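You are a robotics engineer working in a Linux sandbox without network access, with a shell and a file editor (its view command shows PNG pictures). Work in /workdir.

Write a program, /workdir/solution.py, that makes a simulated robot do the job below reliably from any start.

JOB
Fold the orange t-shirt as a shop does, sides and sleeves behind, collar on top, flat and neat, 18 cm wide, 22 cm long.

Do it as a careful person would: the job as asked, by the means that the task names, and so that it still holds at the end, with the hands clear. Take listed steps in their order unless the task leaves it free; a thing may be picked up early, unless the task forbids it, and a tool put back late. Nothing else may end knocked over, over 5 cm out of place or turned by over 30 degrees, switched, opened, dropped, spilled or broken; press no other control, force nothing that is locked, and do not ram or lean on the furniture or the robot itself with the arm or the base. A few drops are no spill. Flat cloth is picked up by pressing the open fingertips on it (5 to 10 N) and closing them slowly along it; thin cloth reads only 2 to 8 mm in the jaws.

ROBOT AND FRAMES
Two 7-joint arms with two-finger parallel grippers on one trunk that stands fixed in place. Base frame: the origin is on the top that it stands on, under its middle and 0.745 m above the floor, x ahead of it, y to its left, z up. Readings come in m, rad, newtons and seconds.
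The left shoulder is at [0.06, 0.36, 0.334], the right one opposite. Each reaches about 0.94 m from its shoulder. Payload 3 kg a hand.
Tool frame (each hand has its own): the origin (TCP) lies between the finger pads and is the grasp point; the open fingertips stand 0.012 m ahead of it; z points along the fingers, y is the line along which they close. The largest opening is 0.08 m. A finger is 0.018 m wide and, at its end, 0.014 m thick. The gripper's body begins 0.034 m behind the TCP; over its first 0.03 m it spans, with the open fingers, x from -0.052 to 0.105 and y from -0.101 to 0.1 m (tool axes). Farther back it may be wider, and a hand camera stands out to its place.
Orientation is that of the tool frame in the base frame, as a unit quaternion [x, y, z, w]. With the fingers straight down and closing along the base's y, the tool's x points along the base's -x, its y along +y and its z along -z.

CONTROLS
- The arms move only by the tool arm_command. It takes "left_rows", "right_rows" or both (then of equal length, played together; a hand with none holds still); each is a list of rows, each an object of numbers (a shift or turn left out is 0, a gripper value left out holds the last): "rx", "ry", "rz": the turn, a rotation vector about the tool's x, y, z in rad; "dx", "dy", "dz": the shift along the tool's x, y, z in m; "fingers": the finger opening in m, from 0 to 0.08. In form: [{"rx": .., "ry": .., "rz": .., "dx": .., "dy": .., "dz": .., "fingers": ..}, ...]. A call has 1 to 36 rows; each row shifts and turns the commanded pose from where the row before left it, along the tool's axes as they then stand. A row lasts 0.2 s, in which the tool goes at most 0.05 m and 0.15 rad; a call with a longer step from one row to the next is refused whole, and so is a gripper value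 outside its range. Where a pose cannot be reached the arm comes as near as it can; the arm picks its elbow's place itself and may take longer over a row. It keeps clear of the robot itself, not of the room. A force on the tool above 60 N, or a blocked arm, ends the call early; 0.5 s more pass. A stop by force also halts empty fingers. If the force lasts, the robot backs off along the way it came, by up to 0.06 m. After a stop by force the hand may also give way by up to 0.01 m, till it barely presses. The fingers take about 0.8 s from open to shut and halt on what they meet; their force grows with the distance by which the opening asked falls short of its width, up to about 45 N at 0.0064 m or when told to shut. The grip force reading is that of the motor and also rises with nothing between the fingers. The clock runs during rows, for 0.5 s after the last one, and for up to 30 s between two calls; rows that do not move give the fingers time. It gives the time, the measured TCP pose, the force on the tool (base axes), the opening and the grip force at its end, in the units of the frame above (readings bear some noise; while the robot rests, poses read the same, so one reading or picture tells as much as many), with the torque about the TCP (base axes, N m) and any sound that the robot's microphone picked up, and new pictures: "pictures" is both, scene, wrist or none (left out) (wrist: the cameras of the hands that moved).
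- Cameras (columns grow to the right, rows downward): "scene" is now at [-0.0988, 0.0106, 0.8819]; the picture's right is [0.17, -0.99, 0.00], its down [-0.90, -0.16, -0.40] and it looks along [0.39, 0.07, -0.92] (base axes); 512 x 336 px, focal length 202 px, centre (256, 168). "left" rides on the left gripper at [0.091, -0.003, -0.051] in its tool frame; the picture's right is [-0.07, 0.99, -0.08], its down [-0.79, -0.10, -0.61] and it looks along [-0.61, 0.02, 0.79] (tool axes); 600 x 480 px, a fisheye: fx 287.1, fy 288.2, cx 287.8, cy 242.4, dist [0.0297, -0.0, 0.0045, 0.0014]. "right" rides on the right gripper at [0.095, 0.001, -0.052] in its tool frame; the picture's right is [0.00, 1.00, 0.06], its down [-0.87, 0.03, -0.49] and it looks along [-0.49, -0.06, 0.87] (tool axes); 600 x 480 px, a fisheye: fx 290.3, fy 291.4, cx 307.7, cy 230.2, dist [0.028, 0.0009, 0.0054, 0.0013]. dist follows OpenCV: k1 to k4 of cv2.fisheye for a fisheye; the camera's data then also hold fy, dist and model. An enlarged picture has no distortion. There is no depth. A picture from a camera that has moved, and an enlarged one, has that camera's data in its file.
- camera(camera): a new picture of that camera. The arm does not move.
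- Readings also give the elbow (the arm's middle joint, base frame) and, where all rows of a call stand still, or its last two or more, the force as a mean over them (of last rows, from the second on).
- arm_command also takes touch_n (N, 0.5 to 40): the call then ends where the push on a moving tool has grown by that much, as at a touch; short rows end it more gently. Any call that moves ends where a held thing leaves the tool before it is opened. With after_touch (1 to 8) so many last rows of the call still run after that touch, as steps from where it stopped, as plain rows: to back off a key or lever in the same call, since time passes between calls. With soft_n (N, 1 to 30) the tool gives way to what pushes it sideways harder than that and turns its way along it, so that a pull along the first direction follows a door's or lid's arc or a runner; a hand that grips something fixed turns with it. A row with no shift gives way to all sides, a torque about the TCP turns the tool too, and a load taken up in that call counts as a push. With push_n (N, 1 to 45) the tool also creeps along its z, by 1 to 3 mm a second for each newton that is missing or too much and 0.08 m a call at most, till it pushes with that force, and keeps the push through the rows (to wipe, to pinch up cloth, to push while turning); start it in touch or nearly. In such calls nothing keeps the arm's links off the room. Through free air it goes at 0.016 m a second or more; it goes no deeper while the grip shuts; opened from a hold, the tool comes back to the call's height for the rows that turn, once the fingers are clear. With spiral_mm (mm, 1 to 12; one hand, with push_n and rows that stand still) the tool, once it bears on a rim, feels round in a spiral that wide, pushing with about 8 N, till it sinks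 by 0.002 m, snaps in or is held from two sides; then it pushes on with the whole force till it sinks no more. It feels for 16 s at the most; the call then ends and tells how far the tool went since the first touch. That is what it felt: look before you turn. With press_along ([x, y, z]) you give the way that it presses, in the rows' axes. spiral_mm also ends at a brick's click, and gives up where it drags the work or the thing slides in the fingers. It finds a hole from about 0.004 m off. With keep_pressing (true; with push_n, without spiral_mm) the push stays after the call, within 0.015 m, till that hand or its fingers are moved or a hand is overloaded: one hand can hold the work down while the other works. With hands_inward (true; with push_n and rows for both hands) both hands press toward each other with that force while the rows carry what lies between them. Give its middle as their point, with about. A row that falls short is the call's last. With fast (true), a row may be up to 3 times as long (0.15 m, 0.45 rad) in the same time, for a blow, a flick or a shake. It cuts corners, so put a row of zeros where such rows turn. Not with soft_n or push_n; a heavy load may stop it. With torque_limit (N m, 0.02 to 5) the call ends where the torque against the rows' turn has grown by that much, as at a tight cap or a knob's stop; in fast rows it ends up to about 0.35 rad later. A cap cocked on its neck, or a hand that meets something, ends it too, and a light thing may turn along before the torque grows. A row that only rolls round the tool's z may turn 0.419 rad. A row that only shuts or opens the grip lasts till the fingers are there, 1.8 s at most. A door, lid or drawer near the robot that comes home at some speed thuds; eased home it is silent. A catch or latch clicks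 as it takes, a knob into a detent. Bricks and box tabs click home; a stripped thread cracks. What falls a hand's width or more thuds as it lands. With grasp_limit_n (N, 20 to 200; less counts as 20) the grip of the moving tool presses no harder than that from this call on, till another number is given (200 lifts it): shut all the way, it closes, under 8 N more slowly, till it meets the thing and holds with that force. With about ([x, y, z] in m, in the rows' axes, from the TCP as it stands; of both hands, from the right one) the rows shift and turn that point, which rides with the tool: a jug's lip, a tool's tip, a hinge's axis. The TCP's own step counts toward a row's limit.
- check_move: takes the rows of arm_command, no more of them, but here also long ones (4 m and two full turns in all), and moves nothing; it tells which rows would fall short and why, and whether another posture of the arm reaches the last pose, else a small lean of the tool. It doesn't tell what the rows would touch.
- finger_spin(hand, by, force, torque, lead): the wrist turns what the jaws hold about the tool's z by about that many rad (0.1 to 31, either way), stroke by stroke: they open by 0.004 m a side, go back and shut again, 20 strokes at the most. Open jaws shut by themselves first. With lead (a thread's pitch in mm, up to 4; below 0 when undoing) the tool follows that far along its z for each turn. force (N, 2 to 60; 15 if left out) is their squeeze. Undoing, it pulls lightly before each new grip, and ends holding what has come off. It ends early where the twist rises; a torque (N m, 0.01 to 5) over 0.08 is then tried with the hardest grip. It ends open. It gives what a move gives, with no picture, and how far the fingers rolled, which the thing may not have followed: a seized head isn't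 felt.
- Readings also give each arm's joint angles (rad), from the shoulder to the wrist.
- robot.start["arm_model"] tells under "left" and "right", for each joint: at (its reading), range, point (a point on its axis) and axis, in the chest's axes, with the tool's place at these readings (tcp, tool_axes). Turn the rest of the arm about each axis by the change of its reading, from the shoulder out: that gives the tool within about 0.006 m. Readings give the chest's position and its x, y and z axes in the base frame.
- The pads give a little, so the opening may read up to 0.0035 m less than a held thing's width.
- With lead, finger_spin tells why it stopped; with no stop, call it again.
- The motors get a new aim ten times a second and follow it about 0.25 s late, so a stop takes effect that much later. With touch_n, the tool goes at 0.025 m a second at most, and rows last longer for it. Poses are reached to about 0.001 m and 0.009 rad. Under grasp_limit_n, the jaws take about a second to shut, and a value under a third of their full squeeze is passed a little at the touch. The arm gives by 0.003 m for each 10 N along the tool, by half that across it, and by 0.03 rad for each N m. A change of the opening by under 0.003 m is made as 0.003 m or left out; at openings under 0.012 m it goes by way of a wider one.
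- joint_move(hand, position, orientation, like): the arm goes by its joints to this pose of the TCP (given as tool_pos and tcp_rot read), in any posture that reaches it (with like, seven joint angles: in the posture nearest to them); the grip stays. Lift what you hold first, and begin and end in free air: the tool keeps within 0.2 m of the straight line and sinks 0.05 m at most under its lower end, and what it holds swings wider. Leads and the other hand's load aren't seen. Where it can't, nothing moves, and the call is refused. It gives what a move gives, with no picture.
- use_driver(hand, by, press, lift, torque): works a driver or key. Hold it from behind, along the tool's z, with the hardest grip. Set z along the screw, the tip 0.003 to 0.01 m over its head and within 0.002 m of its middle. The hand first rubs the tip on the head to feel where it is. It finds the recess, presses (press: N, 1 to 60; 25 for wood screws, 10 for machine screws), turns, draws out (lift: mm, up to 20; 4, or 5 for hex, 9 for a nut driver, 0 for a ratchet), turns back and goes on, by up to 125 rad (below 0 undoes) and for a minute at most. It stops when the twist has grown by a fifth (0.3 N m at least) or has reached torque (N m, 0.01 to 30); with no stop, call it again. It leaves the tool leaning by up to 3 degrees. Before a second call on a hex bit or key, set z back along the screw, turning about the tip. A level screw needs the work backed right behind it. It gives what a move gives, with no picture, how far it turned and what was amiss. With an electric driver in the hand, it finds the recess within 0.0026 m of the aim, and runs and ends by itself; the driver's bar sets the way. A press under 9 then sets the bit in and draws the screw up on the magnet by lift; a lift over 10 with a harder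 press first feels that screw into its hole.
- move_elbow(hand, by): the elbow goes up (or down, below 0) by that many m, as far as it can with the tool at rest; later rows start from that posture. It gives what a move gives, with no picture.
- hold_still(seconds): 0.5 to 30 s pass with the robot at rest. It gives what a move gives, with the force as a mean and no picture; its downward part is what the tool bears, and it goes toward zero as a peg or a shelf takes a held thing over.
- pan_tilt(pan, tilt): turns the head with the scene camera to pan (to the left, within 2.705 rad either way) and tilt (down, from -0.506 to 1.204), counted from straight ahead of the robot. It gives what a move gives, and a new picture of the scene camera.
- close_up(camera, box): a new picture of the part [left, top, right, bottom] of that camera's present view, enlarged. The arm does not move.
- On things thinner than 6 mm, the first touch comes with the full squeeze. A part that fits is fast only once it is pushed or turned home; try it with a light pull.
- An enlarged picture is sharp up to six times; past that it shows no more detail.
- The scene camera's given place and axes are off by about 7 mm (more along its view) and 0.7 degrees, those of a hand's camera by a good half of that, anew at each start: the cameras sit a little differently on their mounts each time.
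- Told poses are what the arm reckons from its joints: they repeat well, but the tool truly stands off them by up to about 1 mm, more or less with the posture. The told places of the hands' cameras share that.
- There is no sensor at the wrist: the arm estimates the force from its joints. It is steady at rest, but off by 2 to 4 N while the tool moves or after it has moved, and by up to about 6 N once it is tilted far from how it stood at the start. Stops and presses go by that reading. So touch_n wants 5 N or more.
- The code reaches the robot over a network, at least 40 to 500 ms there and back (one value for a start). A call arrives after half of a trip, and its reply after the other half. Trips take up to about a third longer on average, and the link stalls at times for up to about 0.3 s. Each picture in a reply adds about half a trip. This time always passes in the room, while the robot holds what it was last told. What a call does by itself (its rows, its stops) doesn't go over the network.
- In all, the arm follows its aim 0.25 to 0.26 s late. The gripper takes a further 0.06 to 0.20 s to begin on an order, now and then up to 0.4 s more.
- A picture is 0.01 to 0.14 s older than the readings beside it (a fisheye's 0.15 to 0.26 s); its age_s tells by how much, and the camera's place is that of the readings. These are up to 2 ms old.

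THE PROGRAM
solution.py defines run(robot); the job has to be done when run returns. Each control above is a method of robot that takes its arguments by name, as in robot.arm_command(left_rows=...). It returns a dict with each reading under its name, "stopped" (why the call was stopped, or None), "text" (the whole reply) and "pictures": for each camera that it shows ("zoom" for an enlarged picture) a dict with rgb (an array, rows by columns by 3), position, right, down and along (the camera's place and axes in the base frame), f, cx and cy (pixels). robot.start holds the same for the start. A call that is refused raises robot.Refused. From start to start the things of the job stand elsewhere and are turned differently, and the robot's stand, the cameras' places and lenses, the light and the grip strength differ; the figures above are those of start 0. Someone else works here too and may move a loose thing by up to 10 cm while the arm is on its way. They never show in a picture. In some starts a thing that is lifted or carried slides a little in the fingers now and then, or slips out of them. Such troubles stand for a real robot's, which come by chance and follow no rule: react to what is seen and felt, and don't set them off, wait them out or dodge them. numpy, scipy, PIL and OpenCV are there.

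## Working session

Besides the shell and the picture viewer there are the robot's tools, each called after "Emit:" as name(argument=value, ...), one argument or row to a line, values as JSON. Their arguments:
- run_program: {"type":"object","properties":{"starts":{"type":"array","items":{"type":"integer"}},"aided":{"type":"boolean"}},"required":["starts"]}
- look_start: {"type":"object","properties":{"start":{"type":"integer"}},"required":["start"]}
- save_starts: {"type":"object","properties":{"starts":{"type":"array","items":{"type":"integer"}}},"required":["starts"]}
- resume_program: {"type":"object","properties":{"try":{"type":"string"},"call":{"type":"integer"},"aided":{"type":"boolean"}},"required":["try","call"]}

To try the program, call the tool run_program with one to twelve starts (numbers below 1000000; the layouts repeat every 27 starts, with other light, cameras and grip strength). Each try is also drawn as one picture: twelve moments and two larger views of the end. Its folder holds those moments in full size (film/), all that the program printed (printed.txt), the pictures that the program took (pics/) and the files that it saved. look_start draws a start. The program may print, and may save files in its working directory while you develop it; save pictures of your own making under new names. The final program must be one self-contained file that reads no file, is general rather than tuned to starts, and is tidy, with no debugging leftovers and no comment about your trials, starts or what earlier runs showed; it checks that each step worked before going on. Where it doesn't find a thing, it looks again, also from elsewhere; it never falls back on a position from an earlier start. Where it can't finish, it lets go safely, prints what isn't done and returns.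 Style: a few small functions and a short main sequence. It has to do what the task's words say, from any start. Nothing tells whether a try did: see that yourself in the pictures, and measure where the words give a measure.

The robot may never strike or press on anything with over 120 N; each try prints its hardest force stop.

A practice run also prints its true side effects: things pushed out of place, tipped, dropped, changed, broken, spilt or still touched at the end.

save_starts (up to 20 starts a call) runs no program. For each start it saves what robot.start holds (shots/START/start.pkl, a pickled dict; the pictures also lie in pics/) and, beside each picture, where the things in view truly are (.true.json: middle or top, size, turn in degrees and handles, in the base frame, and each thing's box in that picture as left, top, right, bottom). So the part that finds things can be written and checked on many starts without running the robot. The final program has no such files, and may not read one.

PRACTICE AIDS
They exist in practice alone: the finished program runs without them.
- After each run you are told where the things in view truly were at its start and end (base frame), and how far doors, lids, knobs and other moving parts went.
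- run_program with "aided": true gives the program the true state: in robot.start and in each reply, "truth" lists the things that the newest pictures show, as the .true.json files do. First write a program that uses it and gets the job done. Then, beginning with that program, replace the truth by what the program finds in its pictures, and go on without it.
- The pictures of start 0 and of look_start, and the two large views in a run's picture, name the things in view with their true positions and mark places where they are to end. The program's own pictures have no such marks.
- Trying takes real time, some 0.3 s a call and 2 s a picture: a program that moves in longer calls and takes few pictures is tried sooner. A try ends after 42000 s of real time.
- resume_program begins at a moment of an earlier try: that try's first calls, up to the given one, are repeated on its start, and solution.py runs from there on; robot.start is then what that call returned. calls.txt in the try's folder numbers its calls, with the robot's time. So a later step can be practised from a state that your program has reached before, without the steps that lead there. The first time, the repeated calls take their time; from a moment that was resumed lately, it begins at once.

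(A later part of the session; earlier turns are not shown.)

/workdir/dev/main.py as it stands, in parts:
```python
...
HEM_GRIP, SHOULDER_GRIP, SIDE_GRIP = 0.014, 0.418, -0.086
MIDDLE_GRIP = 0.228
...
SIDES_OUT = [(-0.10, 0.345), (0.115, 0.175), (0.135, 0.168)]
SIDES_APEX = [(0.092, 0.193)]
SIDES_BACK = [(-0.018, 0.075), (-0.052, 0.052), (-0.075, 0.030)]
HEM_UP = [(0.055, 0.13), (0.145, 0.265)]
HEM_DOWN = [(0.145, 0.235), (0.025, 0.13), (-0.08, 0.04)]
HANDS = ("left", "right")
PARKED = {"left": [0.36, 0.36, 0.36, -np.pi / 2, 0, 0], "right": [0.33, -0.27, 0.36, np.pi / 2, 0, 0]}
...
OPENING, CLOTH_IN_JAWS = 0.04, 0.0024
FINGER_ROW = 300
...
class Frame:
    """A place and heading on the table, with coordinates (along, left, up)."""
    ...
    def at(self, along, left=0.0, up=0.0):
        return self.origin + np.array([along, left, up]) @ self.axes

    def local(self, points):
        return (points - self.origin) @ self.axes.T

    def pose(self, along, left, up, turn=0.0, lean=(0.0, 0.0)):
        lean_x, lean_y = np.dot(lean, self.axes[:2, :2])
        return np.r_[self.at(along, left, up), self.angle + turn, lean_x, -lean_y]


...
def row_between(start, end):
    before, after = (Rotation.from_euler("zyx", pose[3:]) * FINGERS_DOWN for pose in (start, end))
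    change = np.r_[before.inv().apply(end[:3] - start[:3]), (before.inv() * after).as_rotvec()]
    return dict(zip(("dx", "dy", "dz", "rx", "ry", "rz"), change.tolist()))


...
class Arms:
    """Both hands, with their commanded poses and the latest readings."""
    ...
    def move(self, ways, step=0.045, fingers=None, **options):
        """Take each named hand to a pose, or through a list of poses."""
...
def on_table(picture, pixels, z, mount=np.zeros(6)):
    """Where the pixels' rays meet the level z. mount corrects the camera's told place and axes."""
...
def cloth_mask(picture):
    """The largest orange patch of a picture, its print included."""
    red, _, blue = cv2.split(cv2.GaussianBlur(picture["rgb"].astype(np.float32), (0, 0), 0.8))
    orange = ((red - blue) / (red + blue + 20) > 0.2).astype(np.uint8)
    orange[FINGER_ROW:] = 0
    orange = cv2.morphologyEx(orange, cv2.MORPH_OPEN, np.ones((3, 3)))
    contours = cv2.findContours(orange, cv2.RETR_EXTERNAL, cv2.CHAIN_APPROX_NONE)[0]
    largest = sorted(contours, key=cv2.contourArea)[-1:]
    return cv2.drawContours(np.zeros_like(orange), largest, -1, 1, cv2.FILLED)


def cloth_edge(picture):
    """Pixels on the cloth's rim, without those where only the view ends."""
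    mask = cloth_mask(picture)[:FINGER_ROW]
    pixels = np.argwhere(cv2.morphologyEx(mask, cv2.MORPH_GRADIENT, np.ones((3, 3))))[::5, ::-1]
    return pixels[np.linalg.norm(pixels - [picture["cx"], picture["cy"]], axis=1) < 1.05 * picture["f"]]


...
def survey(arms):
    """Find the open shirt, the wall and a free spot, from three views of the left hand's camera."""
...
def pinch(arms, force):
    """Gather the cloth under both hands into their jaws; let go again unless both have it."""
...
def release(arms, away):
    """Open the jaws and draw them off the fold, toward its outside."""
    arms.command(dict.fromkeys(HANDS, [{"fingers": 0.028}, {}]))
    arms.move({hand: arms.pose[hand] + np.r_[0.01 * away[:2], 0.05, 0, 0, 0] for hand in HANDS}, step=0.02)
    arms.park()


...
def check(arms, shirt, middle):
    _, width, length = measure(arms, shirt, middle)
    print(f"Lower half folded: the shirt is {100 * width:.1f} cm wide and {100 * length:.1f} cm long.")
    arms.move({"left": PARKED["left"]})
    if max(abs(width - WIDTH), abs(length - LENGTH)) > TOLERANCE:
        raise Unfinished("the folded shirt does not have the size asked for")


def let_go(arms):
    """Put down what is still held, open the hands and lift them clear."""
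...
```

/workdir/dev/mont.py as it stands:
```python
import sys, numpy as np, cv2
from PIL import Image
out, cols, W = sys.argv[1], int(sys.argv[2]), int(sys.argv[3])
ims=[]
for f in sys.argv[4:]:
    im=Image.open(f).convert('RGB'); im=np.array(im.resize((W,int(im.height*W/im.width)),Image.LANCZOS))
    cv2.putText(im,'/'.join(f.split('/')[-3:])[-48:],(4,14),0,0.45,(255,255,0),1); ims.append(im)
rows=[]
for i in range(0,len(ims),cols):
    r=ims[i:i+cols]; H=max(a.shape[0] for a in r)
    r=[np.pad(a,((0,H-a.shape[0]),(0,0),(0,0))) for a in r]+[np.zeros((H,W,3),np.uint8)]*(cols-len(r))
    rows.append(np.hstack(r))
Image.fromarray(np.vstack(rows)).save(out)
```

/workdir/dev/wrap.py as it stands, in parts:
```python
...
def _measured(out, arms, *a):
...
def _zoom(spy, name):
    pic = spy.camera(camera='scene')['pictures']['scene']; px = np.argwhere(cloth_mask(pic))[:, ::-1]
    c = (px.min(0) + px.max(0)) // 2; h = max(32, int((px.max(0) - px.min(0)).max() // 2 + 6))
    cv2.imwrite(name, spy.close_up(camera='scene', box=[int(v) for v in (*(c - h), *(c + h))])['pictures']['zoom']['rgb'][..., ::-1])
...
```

View /workdir/dev/m.png

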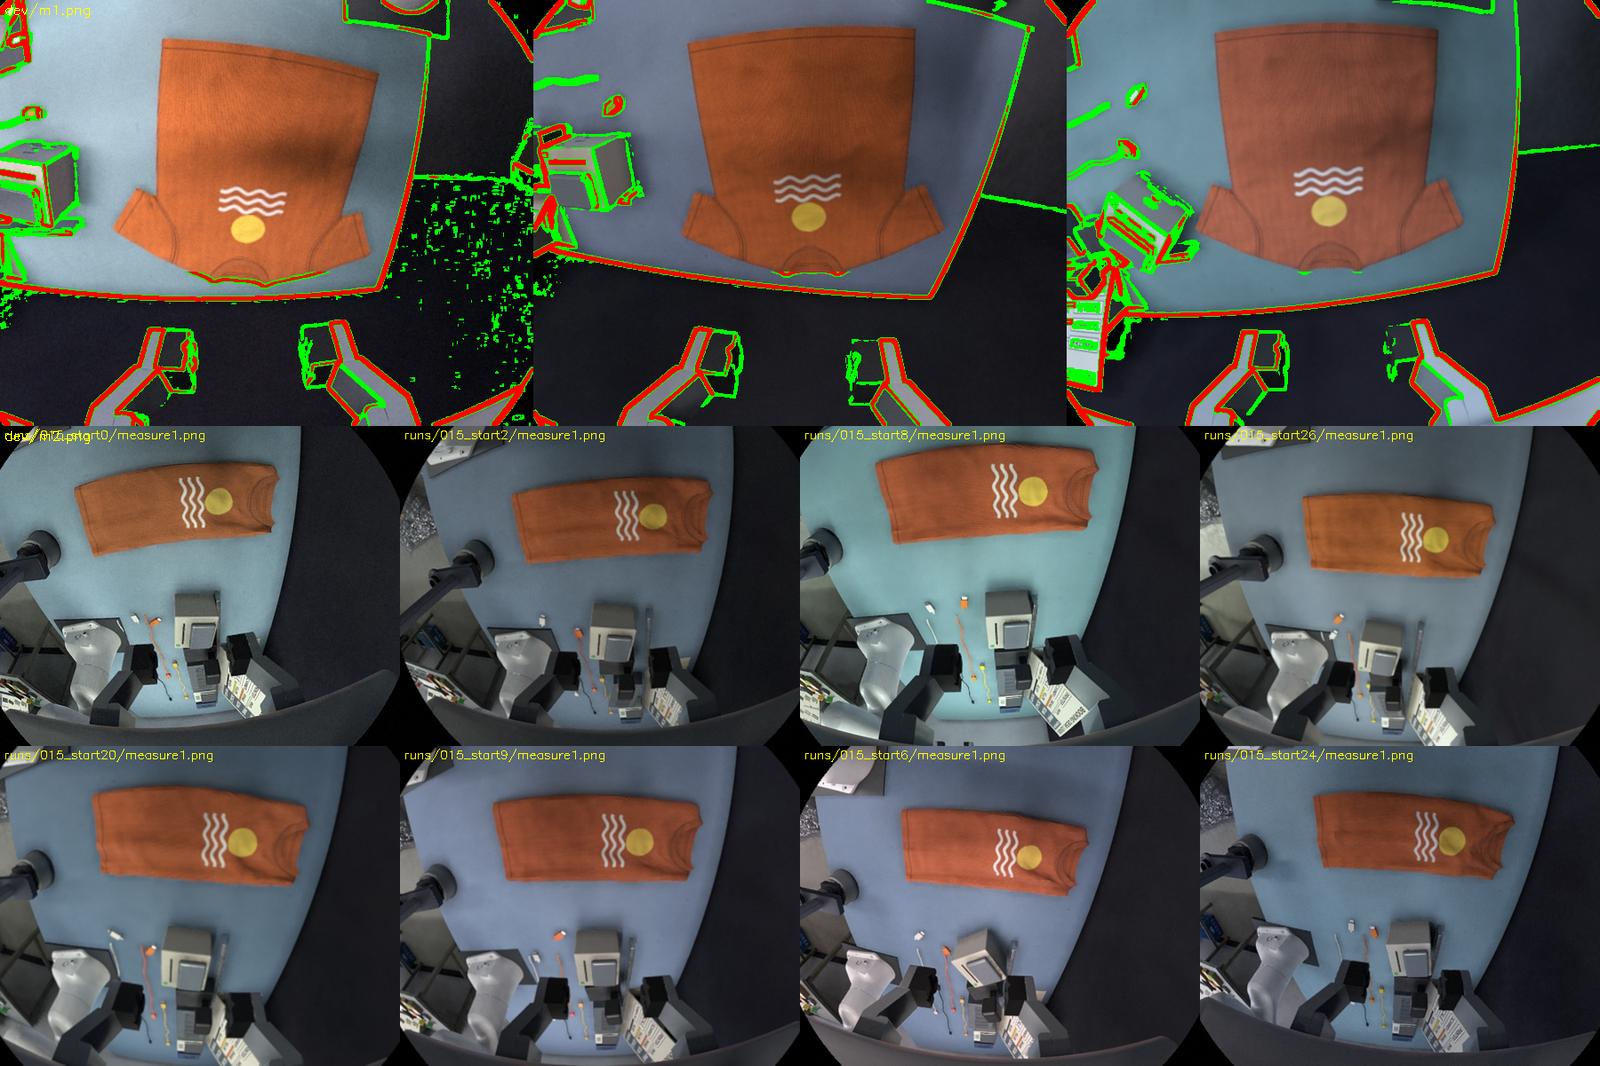

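```bash
cd /workdir && cat > dev/tr.py <<'EOF'
import sys,json,re,numpy as np
sys.path.insert(0,'dev')
from main import Frame
run=sys.argv[1]; key=sys.argv[2]
for s in sys.argv[3:]:
    R=f'runs/{run}_start{s}'; m=re.search(r'MEASURE \[(.*?)\] ang (\S+)',open(R+'/log.txt').read())
    T=[json.loads(l) for l in open(R+'/truth.jsonl')]
    o=np.array(m[1].split(),float); o[2]=T[0]['neck'][2]-0.001
    F=Frame(o,np.radians(float(m[2]))); L=lambda p: str(np.round(1000*F.local(np.array(p))).astype(int).tolist()).replace(' ','')
    print('==',s); last=None
    for t in T:
        if re.search(key,t['tag']):
            line=' '.join(['own',L(t['own_corners']),'neck',L(t['neck']),'cor',L(t['corners']),'top %d'%round(1000*(t['top_z']-o[2]))])
            if line!=last: print(t['n'],t['tag'][:7],line)
            last=line
EOF
python3 dev/tr.py 015 '^(pinch|carry)/fold_hem' 0 2 26 20 9; ls runs/015_start20/film
```

```text
== 0
42 pinch/f own [[-412,9,1],[-422,-25,1],[-116,72,5],[-119,-73,0]] neck [-28,1,1] cor [[-28,81,8],[-415,88,4],[-419,-84,2],[-13,-51,3]] top 25
43 carry/f own [[-98,31,54],[-92,-66,52],[-77,25,83],[-91,-29,90]] neck [-65,12,45] cor [[-128,80,64],[-121,-90,63],[-50,-96,69],[-32,82,61]] top 267
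44 carry/f own [[-146,35,4],[-156,-74,8],[-146,21,4],[-178,-18,5]] neck [-106,12,1] cor [[-115,99,17],[-316,83,17],[-310,-85,19],[-132,-111,4]] top 45
== 2
42 pinch/f own [[-417,15,1],[-425,-25,1],[-116,66,4],[-120,-62,0]] neck [-26,1,1] cor [[-26,81,10],[-419,91,9],[-421,-84,4],[-38,-82,15]] top 24
43 carry/f own [[-93,25,55],[-92,-51,46],[-70,51,114],[-81,-28,95]] neck [-60,4,47] cor [[-127,85,63],[-131,-73,61],[-50,-85,62],[-36,88,57]] top 264
44 carry/f own [[-139,27,4],[-137,-60,2],[-174,47,15],[-170,-26,5]] neck [-108,1,1] cor [[-111,93,9],[-318,83,17],[-311,-87,33],[-124,-94,7]] top 44
== 26
42 pinch/f own [[-423,33,1],[-419,-33,1],[-109,54,5],[-113,-56,1]] neck [-24,-1,1] cor [[-30,89,10],[-421,93,3],[-417,-90,1],[-33,-81,17]] top 24
43 carry/f own [[-106,117,58],[-96,-38,62],[-73,33,115],[-95,18,83]] neck [-48,0,55] cor [[-27,102,87],[-157,98,79],[-132,-79,70],[-39,-85,69]] top 273
44 carry/f own [[-157,144,1],[-154,-46,6],[-177,41,10],[-153,20,3]] neck [-109,5,1] cor [[-132,132,24],[-321,96,16],[-313,-89,29],[-125,-100,8]] top 48
== 20
30 pinch/f own [[-417,28,1],[-416,-28,1],[-108,55,5],[-127,-60,1]] neck [-25,-7,1] cor [[-32,84,10],[-423,85,6],[-415,-95,10],[-32,-84,18]] top 25
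31 carry/f own [[-106,36,69],[-96,-41,66],[-84,24,108],[-98,-7,102]] neck [-59,-15,57] cor [[-52,97,78],[-147,75,77],[-136,-80,79],[-44,-107,77]] top 278
32 carry/f own [[-168,42,3],[-161,-42,7],[-164,26,12],[-171,-5,4]] neck [-109,-9,1] cor [[-138,120,5],[-313,93,20],[-313,-93,34],[-122,-114,7]] top 52
== 9
30 pinch/f own [[-420,30,1],[-420,-39,1],[-114,55,8],[-111,-57,1]] neck [-24,-2,1] cor [[-28,89,10],[-421,94,13],[-416,-91,12],[-9,-56,5]] top 23
31 carry/f own [[-98,69,48],[-107,-66,49],[-71,35,118],[-97,-7,97]] neck [-46,5,51] cor [[-34,104,67],[-146,93,69],[-147,-82,69],[-28,-77,66]] top 266
32 carry/f own [[-155,88,5],[-160,-99,13],[-192,44,13],[-176,3,6]] neck [-108,5,1] cor [[-132,125,9],[-318,93,18],[-310,-93,25],[-117,-88,7]] top 47
00_0s.png
01_10s.png
02_16s.png
03_32s.png
04_47s.png
05_57s.png
06_65s.png
07_75s.png
08_94s.png
09_105s.png
10_111s.png
11_112s.png
```

```bash
cd /workdir && python3 - <<'EOF'
s=open('dev/main.py').read()
s=s.replace("    orange[FINGER_ROW:] = 0\n","")
open('dev/main.py','w').write(s)
EOF
cat > dev/k1.py <<'EOF'

def chk(arms, hand, pose):
    t = arms.robot.check_move(**{hand + '_rows': [row_between(arms.pose[hand], pose)]})['text']
    return 'ok' if 'every row is in reach' in t else ('ARM' if 'other arm' in t else 'BODY' if 'body' in t else 'x:' + t[:150].replace('\n', ' '))
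def run(robot):
    arms = Arms(robot)
    arms.move({"right": PARKED["right"]}, fingers=OPENING)
    arms.move({"left": PARKED["left"]}, fingers=OPENING)
    O = Frame([0, 0, 0], 0)
    print('left low reach, yaw -90: min x')
    for lean in ((0, 0.15), (0, 0), (0, -0.15), (0.2, 0), (0.35, 0)):
        out = []
        for y in (0.1, 0.16, 0.22, 0.28, 0.35):
            for x in np.arange(0.40, 0.19, -0.02):
                r = chk(arms, 'left', O.pose(x, y, 0.05, -np.pi / 2, lean))
                if r != 'ok': break
            out.append('y%.2f:%.2f %s' % (y, x + 0.02, r[:4]))
        print(lean, out)
    for y in (-0.02, 0.06, 0.14):
        for lean in (0.0, 0.15, 0.3):
            arms.move({'left': O.pose(0.52, 0.36, 0.2, -np.pi)})
            arms.move({'right': [O.pose(0.33, y, z, 0, (-lean, -0.0)) for z in (0.25, 0.05)]})
            print('y', y, 'right lean', lean, [(l2, chk(arms, 'left', O.pose(0.495, y, 0.05, -np.pi, (l2, 0)))[:4]) for l2 in (0, 0.1, 0.2, 0.3, 0.4)])
EOF
cat dev/main.py dev/k1.py > solution.py
```

```text
(no output)
```

Emit:
run_program(
  starts=[4],
  aided=true,
)

```text
start 4: the program ran to its end; ended at 82 s after 291 calls; force stops 0; side effects: none; picture: runs/016_start4/film.png
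truly, at the start (base frame, m): orange t-shirt middle [0.388, 0.071, -0.005], its own corners (two of the hem, then the upper outer ends) [[0.186, 0.272, -0.006], [0.132, -0.056, -0.005], [0.46, -0.197, -0.005], [0.542, 0.301, -0.005]], the middle of its top edge [0.588, 0.038, -0.006], 100% lying open; waybill printer middle [0.45, -0.298, 0.048], turned -97.0 degrees; orange plug middle [0.321, -0.2, -0.002], turned 48.0 degrees; desk scanner middle [0.433, -0.437, 0.075], turned -97.0 degrees
truly, at the end (base frame, m): orange t-shirt middle [0.388, 0.071, -0.005], its own corners (two of the hem, then the upper outer ends) [[0.186, 0.272, -0.006], [0.132, -0.056, -0.005], [0.46, -0.197, -0.005], [0.542, 0.301, -0.005]], the middle of its top edge [0.588, 0.038, -0.006], 100% lying open; orange plug middle [0.321, -0.2, -0.002], turned 48.0 degrees
left low reach, yaw -90: min x
(0, 0.15) ['y0.10:0.22 x:le', 'y0.16:0.26 x:le', 'y0.22:0.30 BODY', 'y0.28:0.32 BODY', 'y0.35:0.32 BODY']
(0, 0) ['y0.10:0.22 ok', 'y0.16:0.24 x:le', 'y0.22:0.28 BODY', 'y0.28:0.30 BODY', 'y0.35:0.32 BODY']
(0, -0.15) ['y0.10:0.22 ok', 'y0.16:0.22 x:le', 'y0.22:0.26 x:le', 'y0.28:0.30 BODY', 'y0.35:0.32 BODY']
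(0.2, 0) ['y0.10:0.22 ok', 'y0.16:0.22 ok', 'y0.22:0.24 BODY', 'y0.28:0.26 BODY', 'y0.35:0.28 BODY']
(0.35, 0) ['y0.10:0.22 ok', 'y0.16:0.22 ok', 'y0.22:0.22 ok', 'y0.28:0.24 BODY', 'y0.35:0.26 BODY']
y -0.02 right lean 0.0 [(0, 'ok'), (0.1, 'ok'), (0.2, 'ok'), (0.3, 'ok'), (0.4, 'ok')]
y -0.02 right lean 0.15 [(0, 'ok'), (0.1, 'ok'), (0.2, 'ok'), (0.3, 'ok'), (0.4, 'ok')]
y -0.02 right lean 0.3 [(0, 'ok'), (0.1, 'ok'), (0.2, 'ok'), (0.3, 'ok'), (0.4, 'ok')]
y 0.06 right lean 0.0 [(0, 'ok'), (0.1, 'ok'), (0.2, 'ok'), (0.3, 'ok'), (0.4, 'ok')]
y 0.06 right lean 0.15 [(0, 'ok'), (0.1, 'ok'), (0.2, 'ok'), (0.3, 'ok'), (0.4, 'ok')]
y 0.06 right lean 0.3 [(0, 'ok'), (0.1, 'ok'), (0.2, 'ok'), (0.3, 'ok'), (0.4, 'ok')]
y 0.14 right lean 0.0 [(0, 'ARM'), (0.1, 'ok'), (0.2, 'ok'), (0.3, 'ok'), (0.4, 'ok')]
y 0.14 right lean 0.15 [(0, 'ok'), (0.1, 'ok'), (0.2, 'ok'), (0.3, 'ok'), (0.4, 'ok')]
y 0.14 right lean 0.3 [(0, 'ok'), (0.1, 'ok'), (0.2, 'ok'), (0.3, 'ok'), (0.4, 'ok')]
```

```bash
cd /workdir && cat > dev/v1.py <<'EOF'

def level(arms, frame):
    return Frame(np.r_[frame.origin[:2], np.mean([arms.pose[h][2] for h in HANDS]) - 0.0155], frame.angle)
def j_run(robot):
    arms = Arms(robot)
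    try:
        arms.move({"right": PARKED["right"]}, fingers=OPENING)
        shirt, wall, spot = survey(arms)
        def mg(frame, way):
            return {hand: [frame.pose(along, side * J['b'], up, -side * np.pi / 2) for along, up in way] for hand, side in zip(HANDS, (1, -1))}
        F = Frame(shirt.frame.at(J['a']), shirt.frame.angle)
        above = mg(F, [(0, 0.24)])
        for hand in HANDS: arms.move({hand: above[hand]})
        arms.move(mg(F, [(0, 0.035)]))
        pinch(arms, 7); F = level(arms, F)
        G = level(arms, Frame(wall.at(min(-0.135, 0.58 - wall.origin[0]) - 0.145, wall.local(F.origin)[1] + 0.02), wall.angle))
        arms.move(mg(F, HEM_UP[:1]), 0.022)
        arms.move(mg(G, HEM_UP[1:]), 0.022, pictures='both')
        arms.move(mg(G, [(0.145, 0.235), (0.025, 0.125), (-0.08, 0.03)]), 0.022)
        release(arms, -G.axes[0])
        arms.move({'left': PARKED['left']}); _zoom(robot, 'mid.png')
        near = Frame(G.at(0.03), G.angle)
        arms.move({"left": near.pose(-0.03, 0.0, 0.36, 0.0)})
        picture = arms.picture()
        points = on_table(picture, cloth_edge(picture), shirt.frame.origin[2] + 0.003, shirt.mount)
        turn = np.radians(cv2.minAreaRect(points[:, :2].astype(np.float32))[2]) - near.angle
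        frame = Frame(near.origin, near.angle + (turn + np.pi / 4) % (np.pi / 2) - np.pi / 4)
        loc = frame.local(points); low, high = loc.min(0), loc.max(0); body = loc[loc[:, 0] < low[0] + 0.018, 1]
        C = Frame(frame.at(high[0], (body.min() + body.max()) / 2), frame.angle); length = high[0] - low[0]
        _measured((C, high[1] - low[1], length), arms)
        def sg(frame, way):
            return {"left": [frame.pose(-0.04, left, up, -np.pi, (0.15, 0.0)) for left, up in way],
                    "right": [frame.pose(0.018 - length, left, up, 0, (-0.15, 0.0)) for left, up in way]}
        above = sg(C, [(J['side'], 0.24)])
        for hand in HANDS: arms.move({hand: above[hand]})
        arms.move(sg(C, [(J['side'], 0.04)]))
        pinch(arms, 7)
        T = Frame([0.41, 0.09, C.origin[2]], J['turn']); T = Frame(T.at(0.11), T.angle)
        arms.move(sg(C, [(J['side'], 0.08), (-0.02, 0.3)]), 0.025)
        arms.move(sg(T, [(-0.03, 0.385), (SIDES_OUT[0][0], 0.375)]), 0.02, pictures='both')
        for way in (SIDES_OUT, SIDES_APEX, [(-0.018, 0.08), (-0.052, 0.057), (-0.075, 0.037)]): arms.move(sg(T, way), 0.02)
        release(arms, -T.axes[1])
        check(arms, shirt, Frame(T.at(-0.11), T.angle))
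    except (Unfinished, robot.Refused) as problem:
        let_go(arms)
        print(f"The shirt is not folded as asked: {problem}.")
def _variant(robot):
    s = int(_os.getcwd().split('start')[-1]); g = globals(); g['CLOTH_IN_JAWS'] = 0.001
    JV = {4: dict(b=0.10, a=0.222, side=-0.086, turn=0.6), 7: dict(b=0.12, a=0.222, side=-0.08, turn=0.6), 9: dict(b=0.10, a=0.226, side=-0.08, turn=0.6),
          19: dict(b=0.14, a=0.226, side=-0.086, turn=0.6), 21: dict(b=0.15, a=0.222, side=-0.086, turn=0.3), 25: dict(b=0.15, a=0.226, side=-0.08, turn=0.3)}
    if s in JV: g['J'] = JV[s]; g['_run'] = j_run; return
    g.update(SIDE_GRIP=-0.08, SIDES_OUT=[(-0.10, 0.345), (0.115, 0.17), (0.125, 0.162)], SIDES_APEX=[(0.088, 0.178)], SIDES_BACK=[(-0.012, 0.075), (-0.048, 0.050), (-0.072, 0.027)])
    g.update({5: dict(MIDDLE_GRIP=0.213), 13: dict(MIDDLE_GRIP=0.207), 17: dict(MIDDLE_GRIP=0.213, OPENING=0.065), 20: dict(MIDDLE_GRIP=0.207, OPENING=0.065),
              22: dict(MIDDLE_GRIP=0.213, HEM_UP=[(0.055, 0.13)], HEM_DOWN=[(0.145, 0.245), (0.11, 0.215), (0.025, 0.13), (-0.08, 0.04)]),
              23: dict(MIDDLE_GRIP=0.22, HEM_UP=[(0.055, 0.13)], HEM_DOWN=[(0.145, 0.235), (0.11, 0.21), (0.025, 0.13), (-0.08, 0.04)])}[s])
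EOF
cat dev/main.py dev/wrap.py dev/v1.py > solution.py
```

```text
(no output)
```

Emit:
run_program(
  starts=[4,7,9,19,21,25,5,13,17,20,22,23],
  aided=true,
)

```text
start 4: the program ran to its end; ended at 135 s after 49 calls; force stops 0; side effects: none; picture: runs/017_start4/film.png
truly, at the start (base frame, m): orange t-shirt middle [0.388, 0.071, -0.005], its own corners (two of the hem, then the upper outer ends) [[0.186, 0.272, -0.006], [0.132, -0.056, -0.005], [0.46, -0.197, -0.005], [0.542, 0.301, -0.005]], the middle of its top edge [0.588, 0.038, -0.006], 100% lying open; waybill printer middle [0.45, -0.298, 0.048], turned -97.0 degrees; orange plug middle [0.321, -0.2, -0.002], turned 48.0 degrees; desk scanner middle [0.433, -0.437, 0.075], turned -97.0 degrees
truly, at the end (base frame, m): orange t-shirt middle [0.403, 0.077, 0.006], its own corners (two of the hem, then the upper outer ends) [[0.466, 0.148, -0.006], [0.494, 0.133, -0.003], [0.401, 0.12, 0.009], [0.43, 0.054, -0.007]], the middle of its top edge [0.501, 0.124, 0.008], 29% lying open; waybill printer middle [0.45, -0.298, 0.048], turned -97.0 degrees; desk scanner middle [0.433, -0.437, 0.075], turned -97.0 degrees; orange plug middle [0.321, -0.2, -0.002], turned 48.0 degrees; white plug middle [0.168, -0.288, -0.002], turned -17.0 degrees; black plug middle [0.223, -0.481, -0.001], turned -7.0 degrees
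Lower half folded: the shirt is 20.1 cm wide and 23.3 cm long.
The shirt is not folded as asked: the folded shirt does not have the size asked for.

start 7: the program ran to its end; ended at 125 s after 49 calls; force stops 0; side effects: none; picture: runs/017_start7/film.png
truly, at the start (base frame, m): orange t-shirt middle [0.425, 0.107, -0.007], its own corners (two of the hem, then the upper outer ends) [[0.23, 0.315, -0.007], [0.165, -0.011, -0.007], [0.487, -0.163, -0.006], [0.586, 0.332, -0.006]], the middle of its top edge [0.623, 0.067, -0.007], 100% lying open; waybill printer middle [0.424, -0.276, 0.046], turned -91.0 degrees; orange plug middle [0.278, -0.218, -0.004], turned 18.0 degrees; desk scanner middle [0.376, -0.446, 0.074], turned -84.0 degrees
truly, at the end (base frame, m): orange t-shirt middle [0.399, 0.073, 0.005], its own corners (two of the hem, then the upper outer ends) [[0.469, 0.135, -0.007], [0.482, 0.133, -0.005], [0.404, 0.133, 0.001], [0.426, 0.035, -0.008]], the middle of its top edge [0.492, 0.139, 0.006], 27% lying open; waybill printer middle [0.424, -0.276, 0.046], turned -91.0 degrees; desk scanner middle [0.376, -0.446, 0.074], turned -84.0 degrees; orange plug middle [0.278, -0.218, -0.004], turned 18.0 degrees; white plug middle [0.179, -0.337, -0.004], turned 50.0 degrees
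Lower half folded: the shirt is 19.1 cm wide and 24.7 cm long.
The shirt is not folded as asked: the folded shirt does not have the size asked for.

start 9: the program ran to its end; ended at 133 s after 46 calls; force stops 0; side effects: none; picture: runs/017_start9/film.png
truly, at the start (base frame, m): orange t-shirt middle [0.394, 0.066, 0.001], its own corners (two of the hem, then the upper outer ends) [[0.15, 0.214, 0.0], [0.175, -0.118, 0.001], [0.527, -0.177, 0.001], [0.489, 0.326, 0.001]], the middle of its top edge [0.596, 0.081, 0.0], 100% lying open; waybill printer middle [0.408, -0.274, 0.054], turned -95.0 degrees; orange plug middle [0.306, -0.218, 0.004], turned -58.0 degrees
truly, at the end (base frame, m): orange t-shirt middle [0.401, 0.078, 0.012], its own corners (two of the hem, then the upper outer ends) [[0.476, 0.127, 0.0], [0.491, 0.094, 0.0], [0.4, 0.129, 0.01], [0.446, 0.046, -0.001]], the middle of its top edge [0.492, 0.137, 0.007], 28% lying open; waybill printer middle [0.408, -0.274, 0.054], turned -95.0 degrees; desk scanner middle [0.407, -0.431, 0.082], turned -87.0 degrees; orange plug middle [0.306, -0.218, 0.004], turned -58.0 degrees; white plug middle [0.212, -0.297, 0.004], turned -1.0 degrees; black plug middle [0.211, -0.505, 0.005], turned -7.0 degrees
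Lower half folded: the shirt is 19.6 cm wide and 23.6 cm long.

start 19: the program ran to its end; ended at 126 s after 46 calls; force stops 0; side effects: none; picture: runs/017_start19/film.png
truly, at the start (base frame, m): orange t-shirt middle [0.389, 0.122, -0.004], its own corners (two of the hem, then the upper outer ends) [[0.183, 0.319, -0.004], [0.137, -0.011, -0.004], [0.468, -0.144, -0.003], [0.538, 0.356, -0.003]], the middle of its top edge [0.59, 0.094, -0.004], 100% lying open; waybill printer middle [0.4, -0.285, 0.049], turned -113.0 degrees; orange plug middle [0.28, -0.279, -0.001], turned -58.0 degrees; desk scanner middle [0.372, -0.429, 0.077], turned -101.0 degrees; white plug middle [0.189, -0.274, -0.001], turned -35.0 degrees
truly, at the end (base frame, m): orange t-shirt middle [0.406, 0.078, 0.007], its own corners (two of the hem, then the upper outer ends) [[0.497, 0.149, -0.005], [0.516, 0.119, -0.002], [0.397, 0.119, 0.006], [0.453, 0.047, -0.005]], the middle of its top edge [0.496, 0.13, 0.016], 28% lying open; waybill printer middle [0.4, -0.285, 0.049], turned -113.0 degrees; desk scanner middle [0.372, -0.429, 0.077], turned -101.0 degrees; orange plug middle [0.28, -0.279, -0.001], turned -58.0 degrees; white plug middle [0.189, -0.274, -0.001], turned -35.0 degrees; black plug middle [0.196, -0.477, 0.0], turned -7.0 degrees
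Lower half folded: the shirt is 20.0 cm wide and 23.3 cm long.

start 21: the program ran to its end; ended at 47 s after 20 calls; force stops 0; side effects: none; picture: runs/017_start21/film.png
truly, at the start (base frame, m): orange t-shirt middle [0.46, 0.161, -0.006], its own corners (two of the hem, then the upper outer ends) [[0.244, 0.347, -0.006], [0.215, 0.015, -0.006], [0.553, -0.1, -0.005], [0.596, 0.403, -0.005]], the middle of its top edge [0.662, 0.144, -0.006], 100% lying open; waybill printer middle [0.413, -0.268, 0.048], turned -97.0 degrees
truly, at the end (base frame, m): orange t-shirt middle [0.457, 0.163, -0.003], its own corners (two of the hem, then the upper outer ends) [[0.278, 0.345, -0.006], [0.249, 0.015, -0.005], [0.519, -0.096, -0.005], [0.563, 0.405, -0.006]], the middle of its top edge [0.63, 0.147, -0.006], 92% lying open; orange plug middle [0.293, -0.161, -0.002], turned 27.0 degrees; waybill printer middle [0.413, -0.268, 0.048], turned -97.0 degrees
The shirt is not folded as asked: a move was stopped (stopped in row 7 (right hand): the held thing left the tool; the commanded pose is now the measured one).

start 25: the program ran to its end; ended at 55 s after 23 calls; force stops 0; side effects: none; picture: runs/017_start25/film.png
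truly, at the start (base frame, m): orange t-shirt middle [0.387, 0.089, -0.004], its own corners (two of the hem, then the upper outer ends) [[0.147, 0.243, -0.004], [0.164, -0.09, -0.004], [0.514, -0.157, -0.003], [0.488, 0.347, -0.003]], the middle of its top edge [0.589, 0.1, -0.004], 100% lying open; waybill printer middle [0.379, -0.302, 0.05], turned -94.0 degrees
truly, at the end (base frame, m): orange t-shirt middle [0.39, 0.11, 0.002], its own corners (two of the hem, then the upper outer ends) [[0.521, 0.264, -0.004], [0.461, -0.054, 0.002], [0.373, -0.073, -0.005], [0.392, 0.292, -0.005]], the middle of its top edge [0.493, 0.104, 0.011], 55% lying open; orange plug middle [0.237, -0.302, 0.0], turned 54.0 degrees; waybill printer middle [0.379, -0.302, 0.05], turned -94.0 degrees; white plug middle [0.158, -0.311, 0.0], turned 16.0 degrees; desk scanner middle [0.359, -0.44, 0.077], turned -93.0 degrees
The shirt is not folded as asked: a place is out of reach.

start 5: the program ran to its end; ended at 118 s after 44 calls; force stops 0; side effects: none; picture: runs/017_start5/film.png
truly, at the start (base frame, m): orange t-shirt middle [0.427, 0.151, -0.006], its own corners (two of the hem, then the upper outer ends) [[0.219, 0.346, -0.007], [0.175, 0.016, -0.006], [0.507, -0.114, -0.006], [0.574, 0.386, -0.006]], the middle of its top edge [0.628, 0.124, -0.007], 100% lying open; waybill printer middle [0.405, -0.22, 0.047], turned -120.0 degrees
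truly, at the end (base frame, m): orange t-shirt middle [0.434, 0.089, 0.007], its own corners (two of the hem, then the upper outer ends) [[0.519, 0.13, 0.0], [0.549, 0.028, 0.0], [0.475, 0.142, 0.021], [0.472, 0.079, -0.004]], the middle of its top edge [0.547, 0.075, -0.005], 28% lying open; waybill printer middle [0.405, -0.22, 0.047], turned -120.0 degrees; desk scanner middle [0.443, -0.37, 0.075], turned -84.0 degrees; orange plug middle [0.301, -0.204, -0.003], turned 1.0 degrees; white plug middle [0.238, -0.221, -0.003], turned 24.0 degrees; black plug middle [0.257, -0.45, -0.002], turned 1.0 degrees
Sides folded: the strip is 18.3 cm wide and 43.7 cm long.
Lower half folded: the shirt is 21.0 cm wide and 22.7 cm long.
The shirt is not folded as asked: the folded shirt does not have the size asked for.

start 13: the program ran to its end; ended at 111 s after 44 calls; force stops 0; side effects: none; picture: runs/017_start13/film.png
truly, at the start (base frame, m): orange t-shirt middle [0.378, 0.114, -0.004], its own corners (two of the hem, then the upper outer ends) [[0.124, 0.245, -0.005], [0.173, -0.084, -0.004], [0.528, -0.118, -0.004], [0.453, 0.381, -0.004]], the middle of its top edge [0.578, 0.144, -0.005], 100% lying open; waybill printer middle [0.364, -0.288, 0.049], turned -94.0 degrees; orange plug middle [0.265, -0.24, -0.001], turned -35.0 degrees
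truly, at the end (base frame, m): orange t-shirt middle [0.377, 0.04, 0.007], its own corners (two of the hem, then the upper outer ends) [[0.491, 0.08, 0.001], [0.478, -0.049, -0.003], [0.426, 0.07, 0.011], [0.426, 0.031, -0.001]], the middle of its top edge [0.48, 0.027, -0.003], 29% lying open; waybill printer middle [0.364, -0.288, 0.049], turned -94.0 degrees; desk scanner middle [0.347, -0.443, 0.077], turned -87.0 degrees; orange plug middle [0.265, -0.24, -0.001], turned -35.0 degrees; white plug middle [0.143, -0.268, -0.001], turned -29.0 degrees
Sides folded: the strip is 18.4 cm wide and 43.5 cm long.
Lower half folded: the shirt is 21.9 cm wide and 21.8 cm long.
The shirt is not folded as asked: the folded shirt does not have the size asked for.

start 17: the program ran to its end; ended at 116 s after 44 calls; force stops 0; side effects: none; picture: runs/017_start17/film.png
truly, at the start (base frame, m): orange t-shirt middle [0.394, 0.126, 0.001], its own corners (two of the hem, then the upper outer ends) [[0.132, 0.238, 0.0], [0.205, -0.087, 0.001], [0.56, -0.096, 0.001], [0.452, 0.397, 0.001]], the middle of its top edge [0.592, 0.17, 0.0], 100% lying open; waybill printer middle [0.44, -0.242, 0.054], turned -68.0 degrees; orange plug middle [0.329, -0.179, 0.004], turned -16.0 degrees; desk scanner middle [0.463, -0.394, 0.082], turned -89.0 degrees
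truly, at the end (base frame, m): orange t-shirt middle [0.426, 0.056, 0.011], its own corners (two of the hem, then the upper outer ends) [[0.524, 0.103, 0.007], [0.541, -0.01, 0.003], [0.461, 0.113, 0.019], [0.472, 0.052, 0.003]], the middle of its top edge [0.538, 0.048, 0.004], 29% lying open; waybill printer middle [0.44, -0.242, 0.054], turned -68.0 degrees; desk scanner middle [0.463, -0.394, 0.082], turned -89.0 degrees; orange plug middle [0.329, -0.179, 0.004], turned -16.0 degrees; white plug middle [0.23, -0.257, 0.004], turned -51.0 degrees; black plug middle [0.261, -0.464, 0.005], turned 1.0 degrees
Sides folded: the strip is 18.7 cm wide and 43.8 cm long.
Lower half folded: the shirt is 21.4 cm wide and 22.8 cm long.
The shirt is not folded as asked: the folded shirt does not have the size asked for.

start 20: the program ran to its end; ended at 111 s after 44 calls; force stops 0; side effects: none; picture: runs/017_start20/film.png
truly, at the start (base frame, m): orange t-shirt middle [0.45, 0.139, -0.007], its own corners (two of the hem, then the upper outer ends) [[0.223, 0.313, -0.008], [0.212, -0.02, -0.007], [0.556, -0.117, -0.007], [0.572, 0.387, -0.006]], the middle of its top edge [0.652, 0.132, -0.008], 100% lying open; waybill printer middle [0.396, -0.23, 0.046], turned -97.0 degrees; orange plug middle [0.292, -0.249, -0.004], turned -40.0 degrees; desk scanner middle [0.413, -0.393, 0.074], turned -94.0 degrees
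truly, at the end (base frame, m): orange t-shirt middle [0.416, 0.061, 0.005], its own corners (two of the hem, then the upper outer ends) [[0.512, 0.126, 0.006], [0.517, -0.003, 0.006], [0.465, 0.094, 0.006], [0.456, 0.078, -0.005]], the middle of its top edge [0.527, 0.041, -0.005], 30% lying open; waybill printer middle [0.396, -0.23, 0.046], turned -97.0 degrees; desk scanner middle [0.413, -0.393, 0.074], turned -94.0 degrees; orange plug middle [0.292, -0.249, -0.004], turned -40.0 degrees; white plug middle [0.199, -0.198, -0.004], turned 54.0 degrees; black plug middle [0.206, -0.446, -0.003], turned -4.0 degrees
Sides folded: the strip is 20.2 cm wide and 43.6 cm long.
Lower half folded: the shirt is 22.7 cm wide and 23.1 cm long.
The shirt is not folded as asked: the folded shirt does not have the size asked for.

start 22: the program ran to its end; ended at 52 s after 19 calls; force stops 0; side effects: none; picture: runs/017_start22/film.png
truly, at the start (base frame, m): orange t-shirt middle [0.436, 0.124, 0.001], its own corners (two of the hem, then the upper outer ends) [[0.225, 0.315, 0.001], [0.187, -0.016, 0.001], [0.522, -0.14, 0.002], [0.578, 0.362, 0.002]], the middle of its top edge [0.637, 0.101, 0.001], 100% lying open; waybill printer middle [0.433, -0.259, 0.054], turned -99.0 degrees; orange plug middle [0.322, -0.256, 0.004], turned -13.0 degrees; desk scanner middle [0.451, -0.401, 0.082], turned -90.0 degrees
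truly, at the end (base frame, m): orange t-shirt middle [0.437, 0.112, 0.004], its own corners (two of the hem, then the upper outer ends) [[0.224, 0.287, 0.001], [0.193, 0.011, 0.001], [0.526, -0.108, 0.003], [0.577, 0.333, 0.003]], the middle of its top edge [0.636, 0.072, 0.001], 89% lying open; waybill printer middle [0.433, -0.259, 0.054], turned -99.0 degrees; orange plug middle [0.322, -0.256, 0.004], turned -13.0 degrees; white plug middle [0.224, -0.29, 0.004], turned -10.0 degrees
The shirt is not folded as asked: a move was stopped (stopped in row 7 (right hand): the held thing left the tool; the commanded pose is now the measured one).

start 23: the program ran to its end; ended at 126 s after 44 calls; force stops 0; side effects: none; picture: runs/017_start23/film.png
truly, at the start (base frame, m): orange t-shirt middle [0.456, 0.189, -0.002], its own corners (two of the hem, then the upper outer ends) [[0.218, 0.347, -0.003], [0.229, 0.015, -0.002], [0.578, -0.06, -0.002], [0.561, 0.444, -0.002]], the middle of its top edge [0.658, 0.195, -0.003], 100% lying open; waybill printer middle [0.438, -0.214, 0.051], turned -106.0 degrees; desk scanner middle [0.465, -0.368, 0.079], turned -99.0 degrees
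truly, at the end (base frame, m): orange t-shirt middle [0.446, 0.085, 0.01], its own corners (two of the hem, then the upper outer ends) [[0.54, 0.125, 0.0], [0.534, 0.01, -0.003], [0.53, 0.108, 0.0], [0.495, 0.095, 0.001]], the middle of its top edge [0.559, 0.101, -0.003], 28% lying open; waybill printer middle [0.438, -0.214, 0.051], turned -106.0 degrees; desk scanner middle [0.465, -0.368, 0.079], turned -99.0 degrees; orange plug middle [0.339, -0.198, 0.001], turned -43.0 degrees; white plug middle [0.235, -0.297, 0.001], turned 37.0 degrees; black plug middle [0.284, -0.464, 0.002], turned 3.0 degrees
Sides folded: the strip is 16.9 cm wide and 43.6 cm long.
Lower half folded: the shirt is 20.7 cm wide and 23.6 cm long.
The shirt is not folded as asked: the folded shirt does not have the size asked for.
```

```bash
cd /workdir && python3 dev/mont.py dev/m.png 5 380 runs/017_start{4,7,9,19}/mid.png runs/017_start25/final.png runs/017_start{4,7,9,19,21}/final.png runs/017_start{5,13,17,20,23}/final.png; for s in 4 7 9 19 5 13 23; do echo == $s; grep -E "LOCAL" runs/017_start$s/log.txt | tr -d ' '; done; for s in 21 22; do grep -B3 -A2 "held thing" runs/017_start$s/log.txt | grep '^#' | cut -c1-330; done
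```

```text
== 4
LOCALown[[-86,97,2],[-32,-161,4],[-95,-186,1],[-153,141,1]]neck[-18,-13,10]corners[[-64,135,9],[-221,135,11],[-204,-186,10],[-61,-208,20]]top33
LOCALown[[-29,27,2],[-14,-1,5],[-98,42,17],[-112,-29,1]]neck[-14,-12,16]corners[[-7,88,3],[-221,89,34],[-224,-73,24],[1,-79,9]]top45
== 7
LOCALown[[-66,148,13],[-24,-159,2],[-115,-181,2],[-134,175,2]]neck[-14,6,8]corners[[-69,181,14],[-171,213,6],[-219,-164,21],[-22,-158,12]]top30
LOCALown[[-33,15,3],[-24,6,5],[-87,52,11],[-126,-41,2]]neck[-12,5,16]corners[[-9,79,11],[-223,72,7],[-224,-70,36],[-24,-86,4]]top49
== 9
LOCALown[[-68,161,2],[-36,-139,14],[-130,-142,2],[-68,176,23]]neck[-17,5,8]corners[[-80,208,10],[-215,164,27],[-170,-204,5],[-36,-139,14]]top49
LOCALown[[-34,4,2],[-40,-32,2],[-96,47,12],[-104,-47,1]]neck[-15,3,9]corners[[-10,89,12],[-226,92,21],[-226,-74,29],[-2,-75,16]]top37
== 19
LOCALown[[-3,162,2],[-7,-163,3],[-137,-199,2],[-126,196,2]]neck[-21,-7,17]corners[[-3,162,2],[-166,210,6],[-175,-218,8],[-7,-163,3]]top29
LOCALown[[-11,19,2],[-10,-17,5],[-112,44,13],[-101,-46,2]]neck[-22,3,23]corners[[-5,92,12],[-223,89,27],[-226,-81,19],[-7,-78,15]]top36
== 5
LOCALown[[-432,25,-10],[-437,-22,-10],[-92,71,-1],[-104,-55,-10]]neck[-6,-10,-10]corners[[-17,87,-7],[-437,83,3],[-433,-90,-5],[10,-63,-9]]top12
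LOCALown[[-40,41,-3],[-11,-62,-3],[-84,53,18],[-88,-10,-7]]neck[-13,-15,-8]corners[[-39,103,-4],[-213,89,4],[-214,-89,11],[-21,-98,11]]top34
== 13
LOCALown[[-429,16,-10],[-434,-27,-10],[-93,67,-6],[-99,-52,-10]]neck[-5,-9,-10]corners[[-19,90,-5],[-436,81,-1],[-432,-97,-7],[11,-61,-7]]top10
LOCALown[[-5,46,-4],[-7,-84,-8],[-69,30,6],[-66,-9,-6]]neck[-12,-8,-8]corners[[-33,110,-3],[-209,82,4],[-201,-94,14],[-16,-102,0]]top32
== 23
LOCALown[[-435,5,-6],[-434,-12,-6],[-89,73,-1],[-109,-81,-5]]neck[-8,3,-6]corners[[-5,75,1],[-439,77,6],[-431,-82,-2],[8,-50,-3]]top19
LOCALown[[-29,42,-3],[-41,-73,-6],[-40,25,-3],[-75,14,-2]]neck[-11,16,-6]corners[[-16,98,1],[-225,92,0],[-216,-72,10],[-31,-99,10]]top34
#12 to_height/touch/pinch/j_run t=31.8 real=34 touch l [0.4657, 0.3115, 0.0069] F[-1.6, 0.6, 1.7] w0.0400 | r [0.4415, 0.0124, 0.0344] F[-0.2, 0.7, 0.2] w0.0400
#13 to_height/touch/pinch/j_run t=34.6 real=64 touch l [0.4655, 0.3115, 0.0073] F[-1.3, 0.6, 0.3] w0.0400 | r [0.4421, 0.0128, 0.007] F[1.0, 1.9, 2.4] w0.0400
#14 pinch/j_run/_run_code t=37.8 real=110 stopped in row 7 (right hand): the held thing left the tool; the commanded pose is now the measured one l [0.4668, 0.3114, 0.007] F[-0.5, -0.6, 2.0] w0.0056 | r [0.4419, 0.0127, 0.0073] F[1.5, 1.5, 0.1] w0.0075
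#15 to_height/let_go/j_run t=41.2 real=145  l [0.4668, 0.3115, 0.0594] F[-0.6, -0.9, -2.3] w0.0069 | r [0.4418, 0.013, 0.0596] F[-0.9, 1.7, -0.8] w0.0063
#12 to_height/touch/pinch/take_side t=34.2 real=68 touch l [0.6106, 0.0246, 0.0162] F[-1.5, -0.2, -0.3] w0.0400 | r [0.2131, 0.0676, 0.0145] F[0.5, -0.5, 2.1] w0.0400
#13 pinch/take_side/fold_sides t=41.8 real=161 stopped in row 7 (right hand): the held thing left the tool; the commanded pose is now the measured one l [0.612, 0.0237, 0.0163] F[-0.7, 0.5, 1.5] w0.0049 | r [0.2135, 0.0676, 0.0146] F[0.4, 0.3, 2.0] w0.0070
#14 to_height/let_go t=45.2 real=191  l [0.6125, 0.0235, 0.0589] F[-0.1, 0.1, -0.4] w0.0060 | r [0.2133, 0.0675, 0.0591] F[1.7, 0.0, -1.4] w0.0070
```

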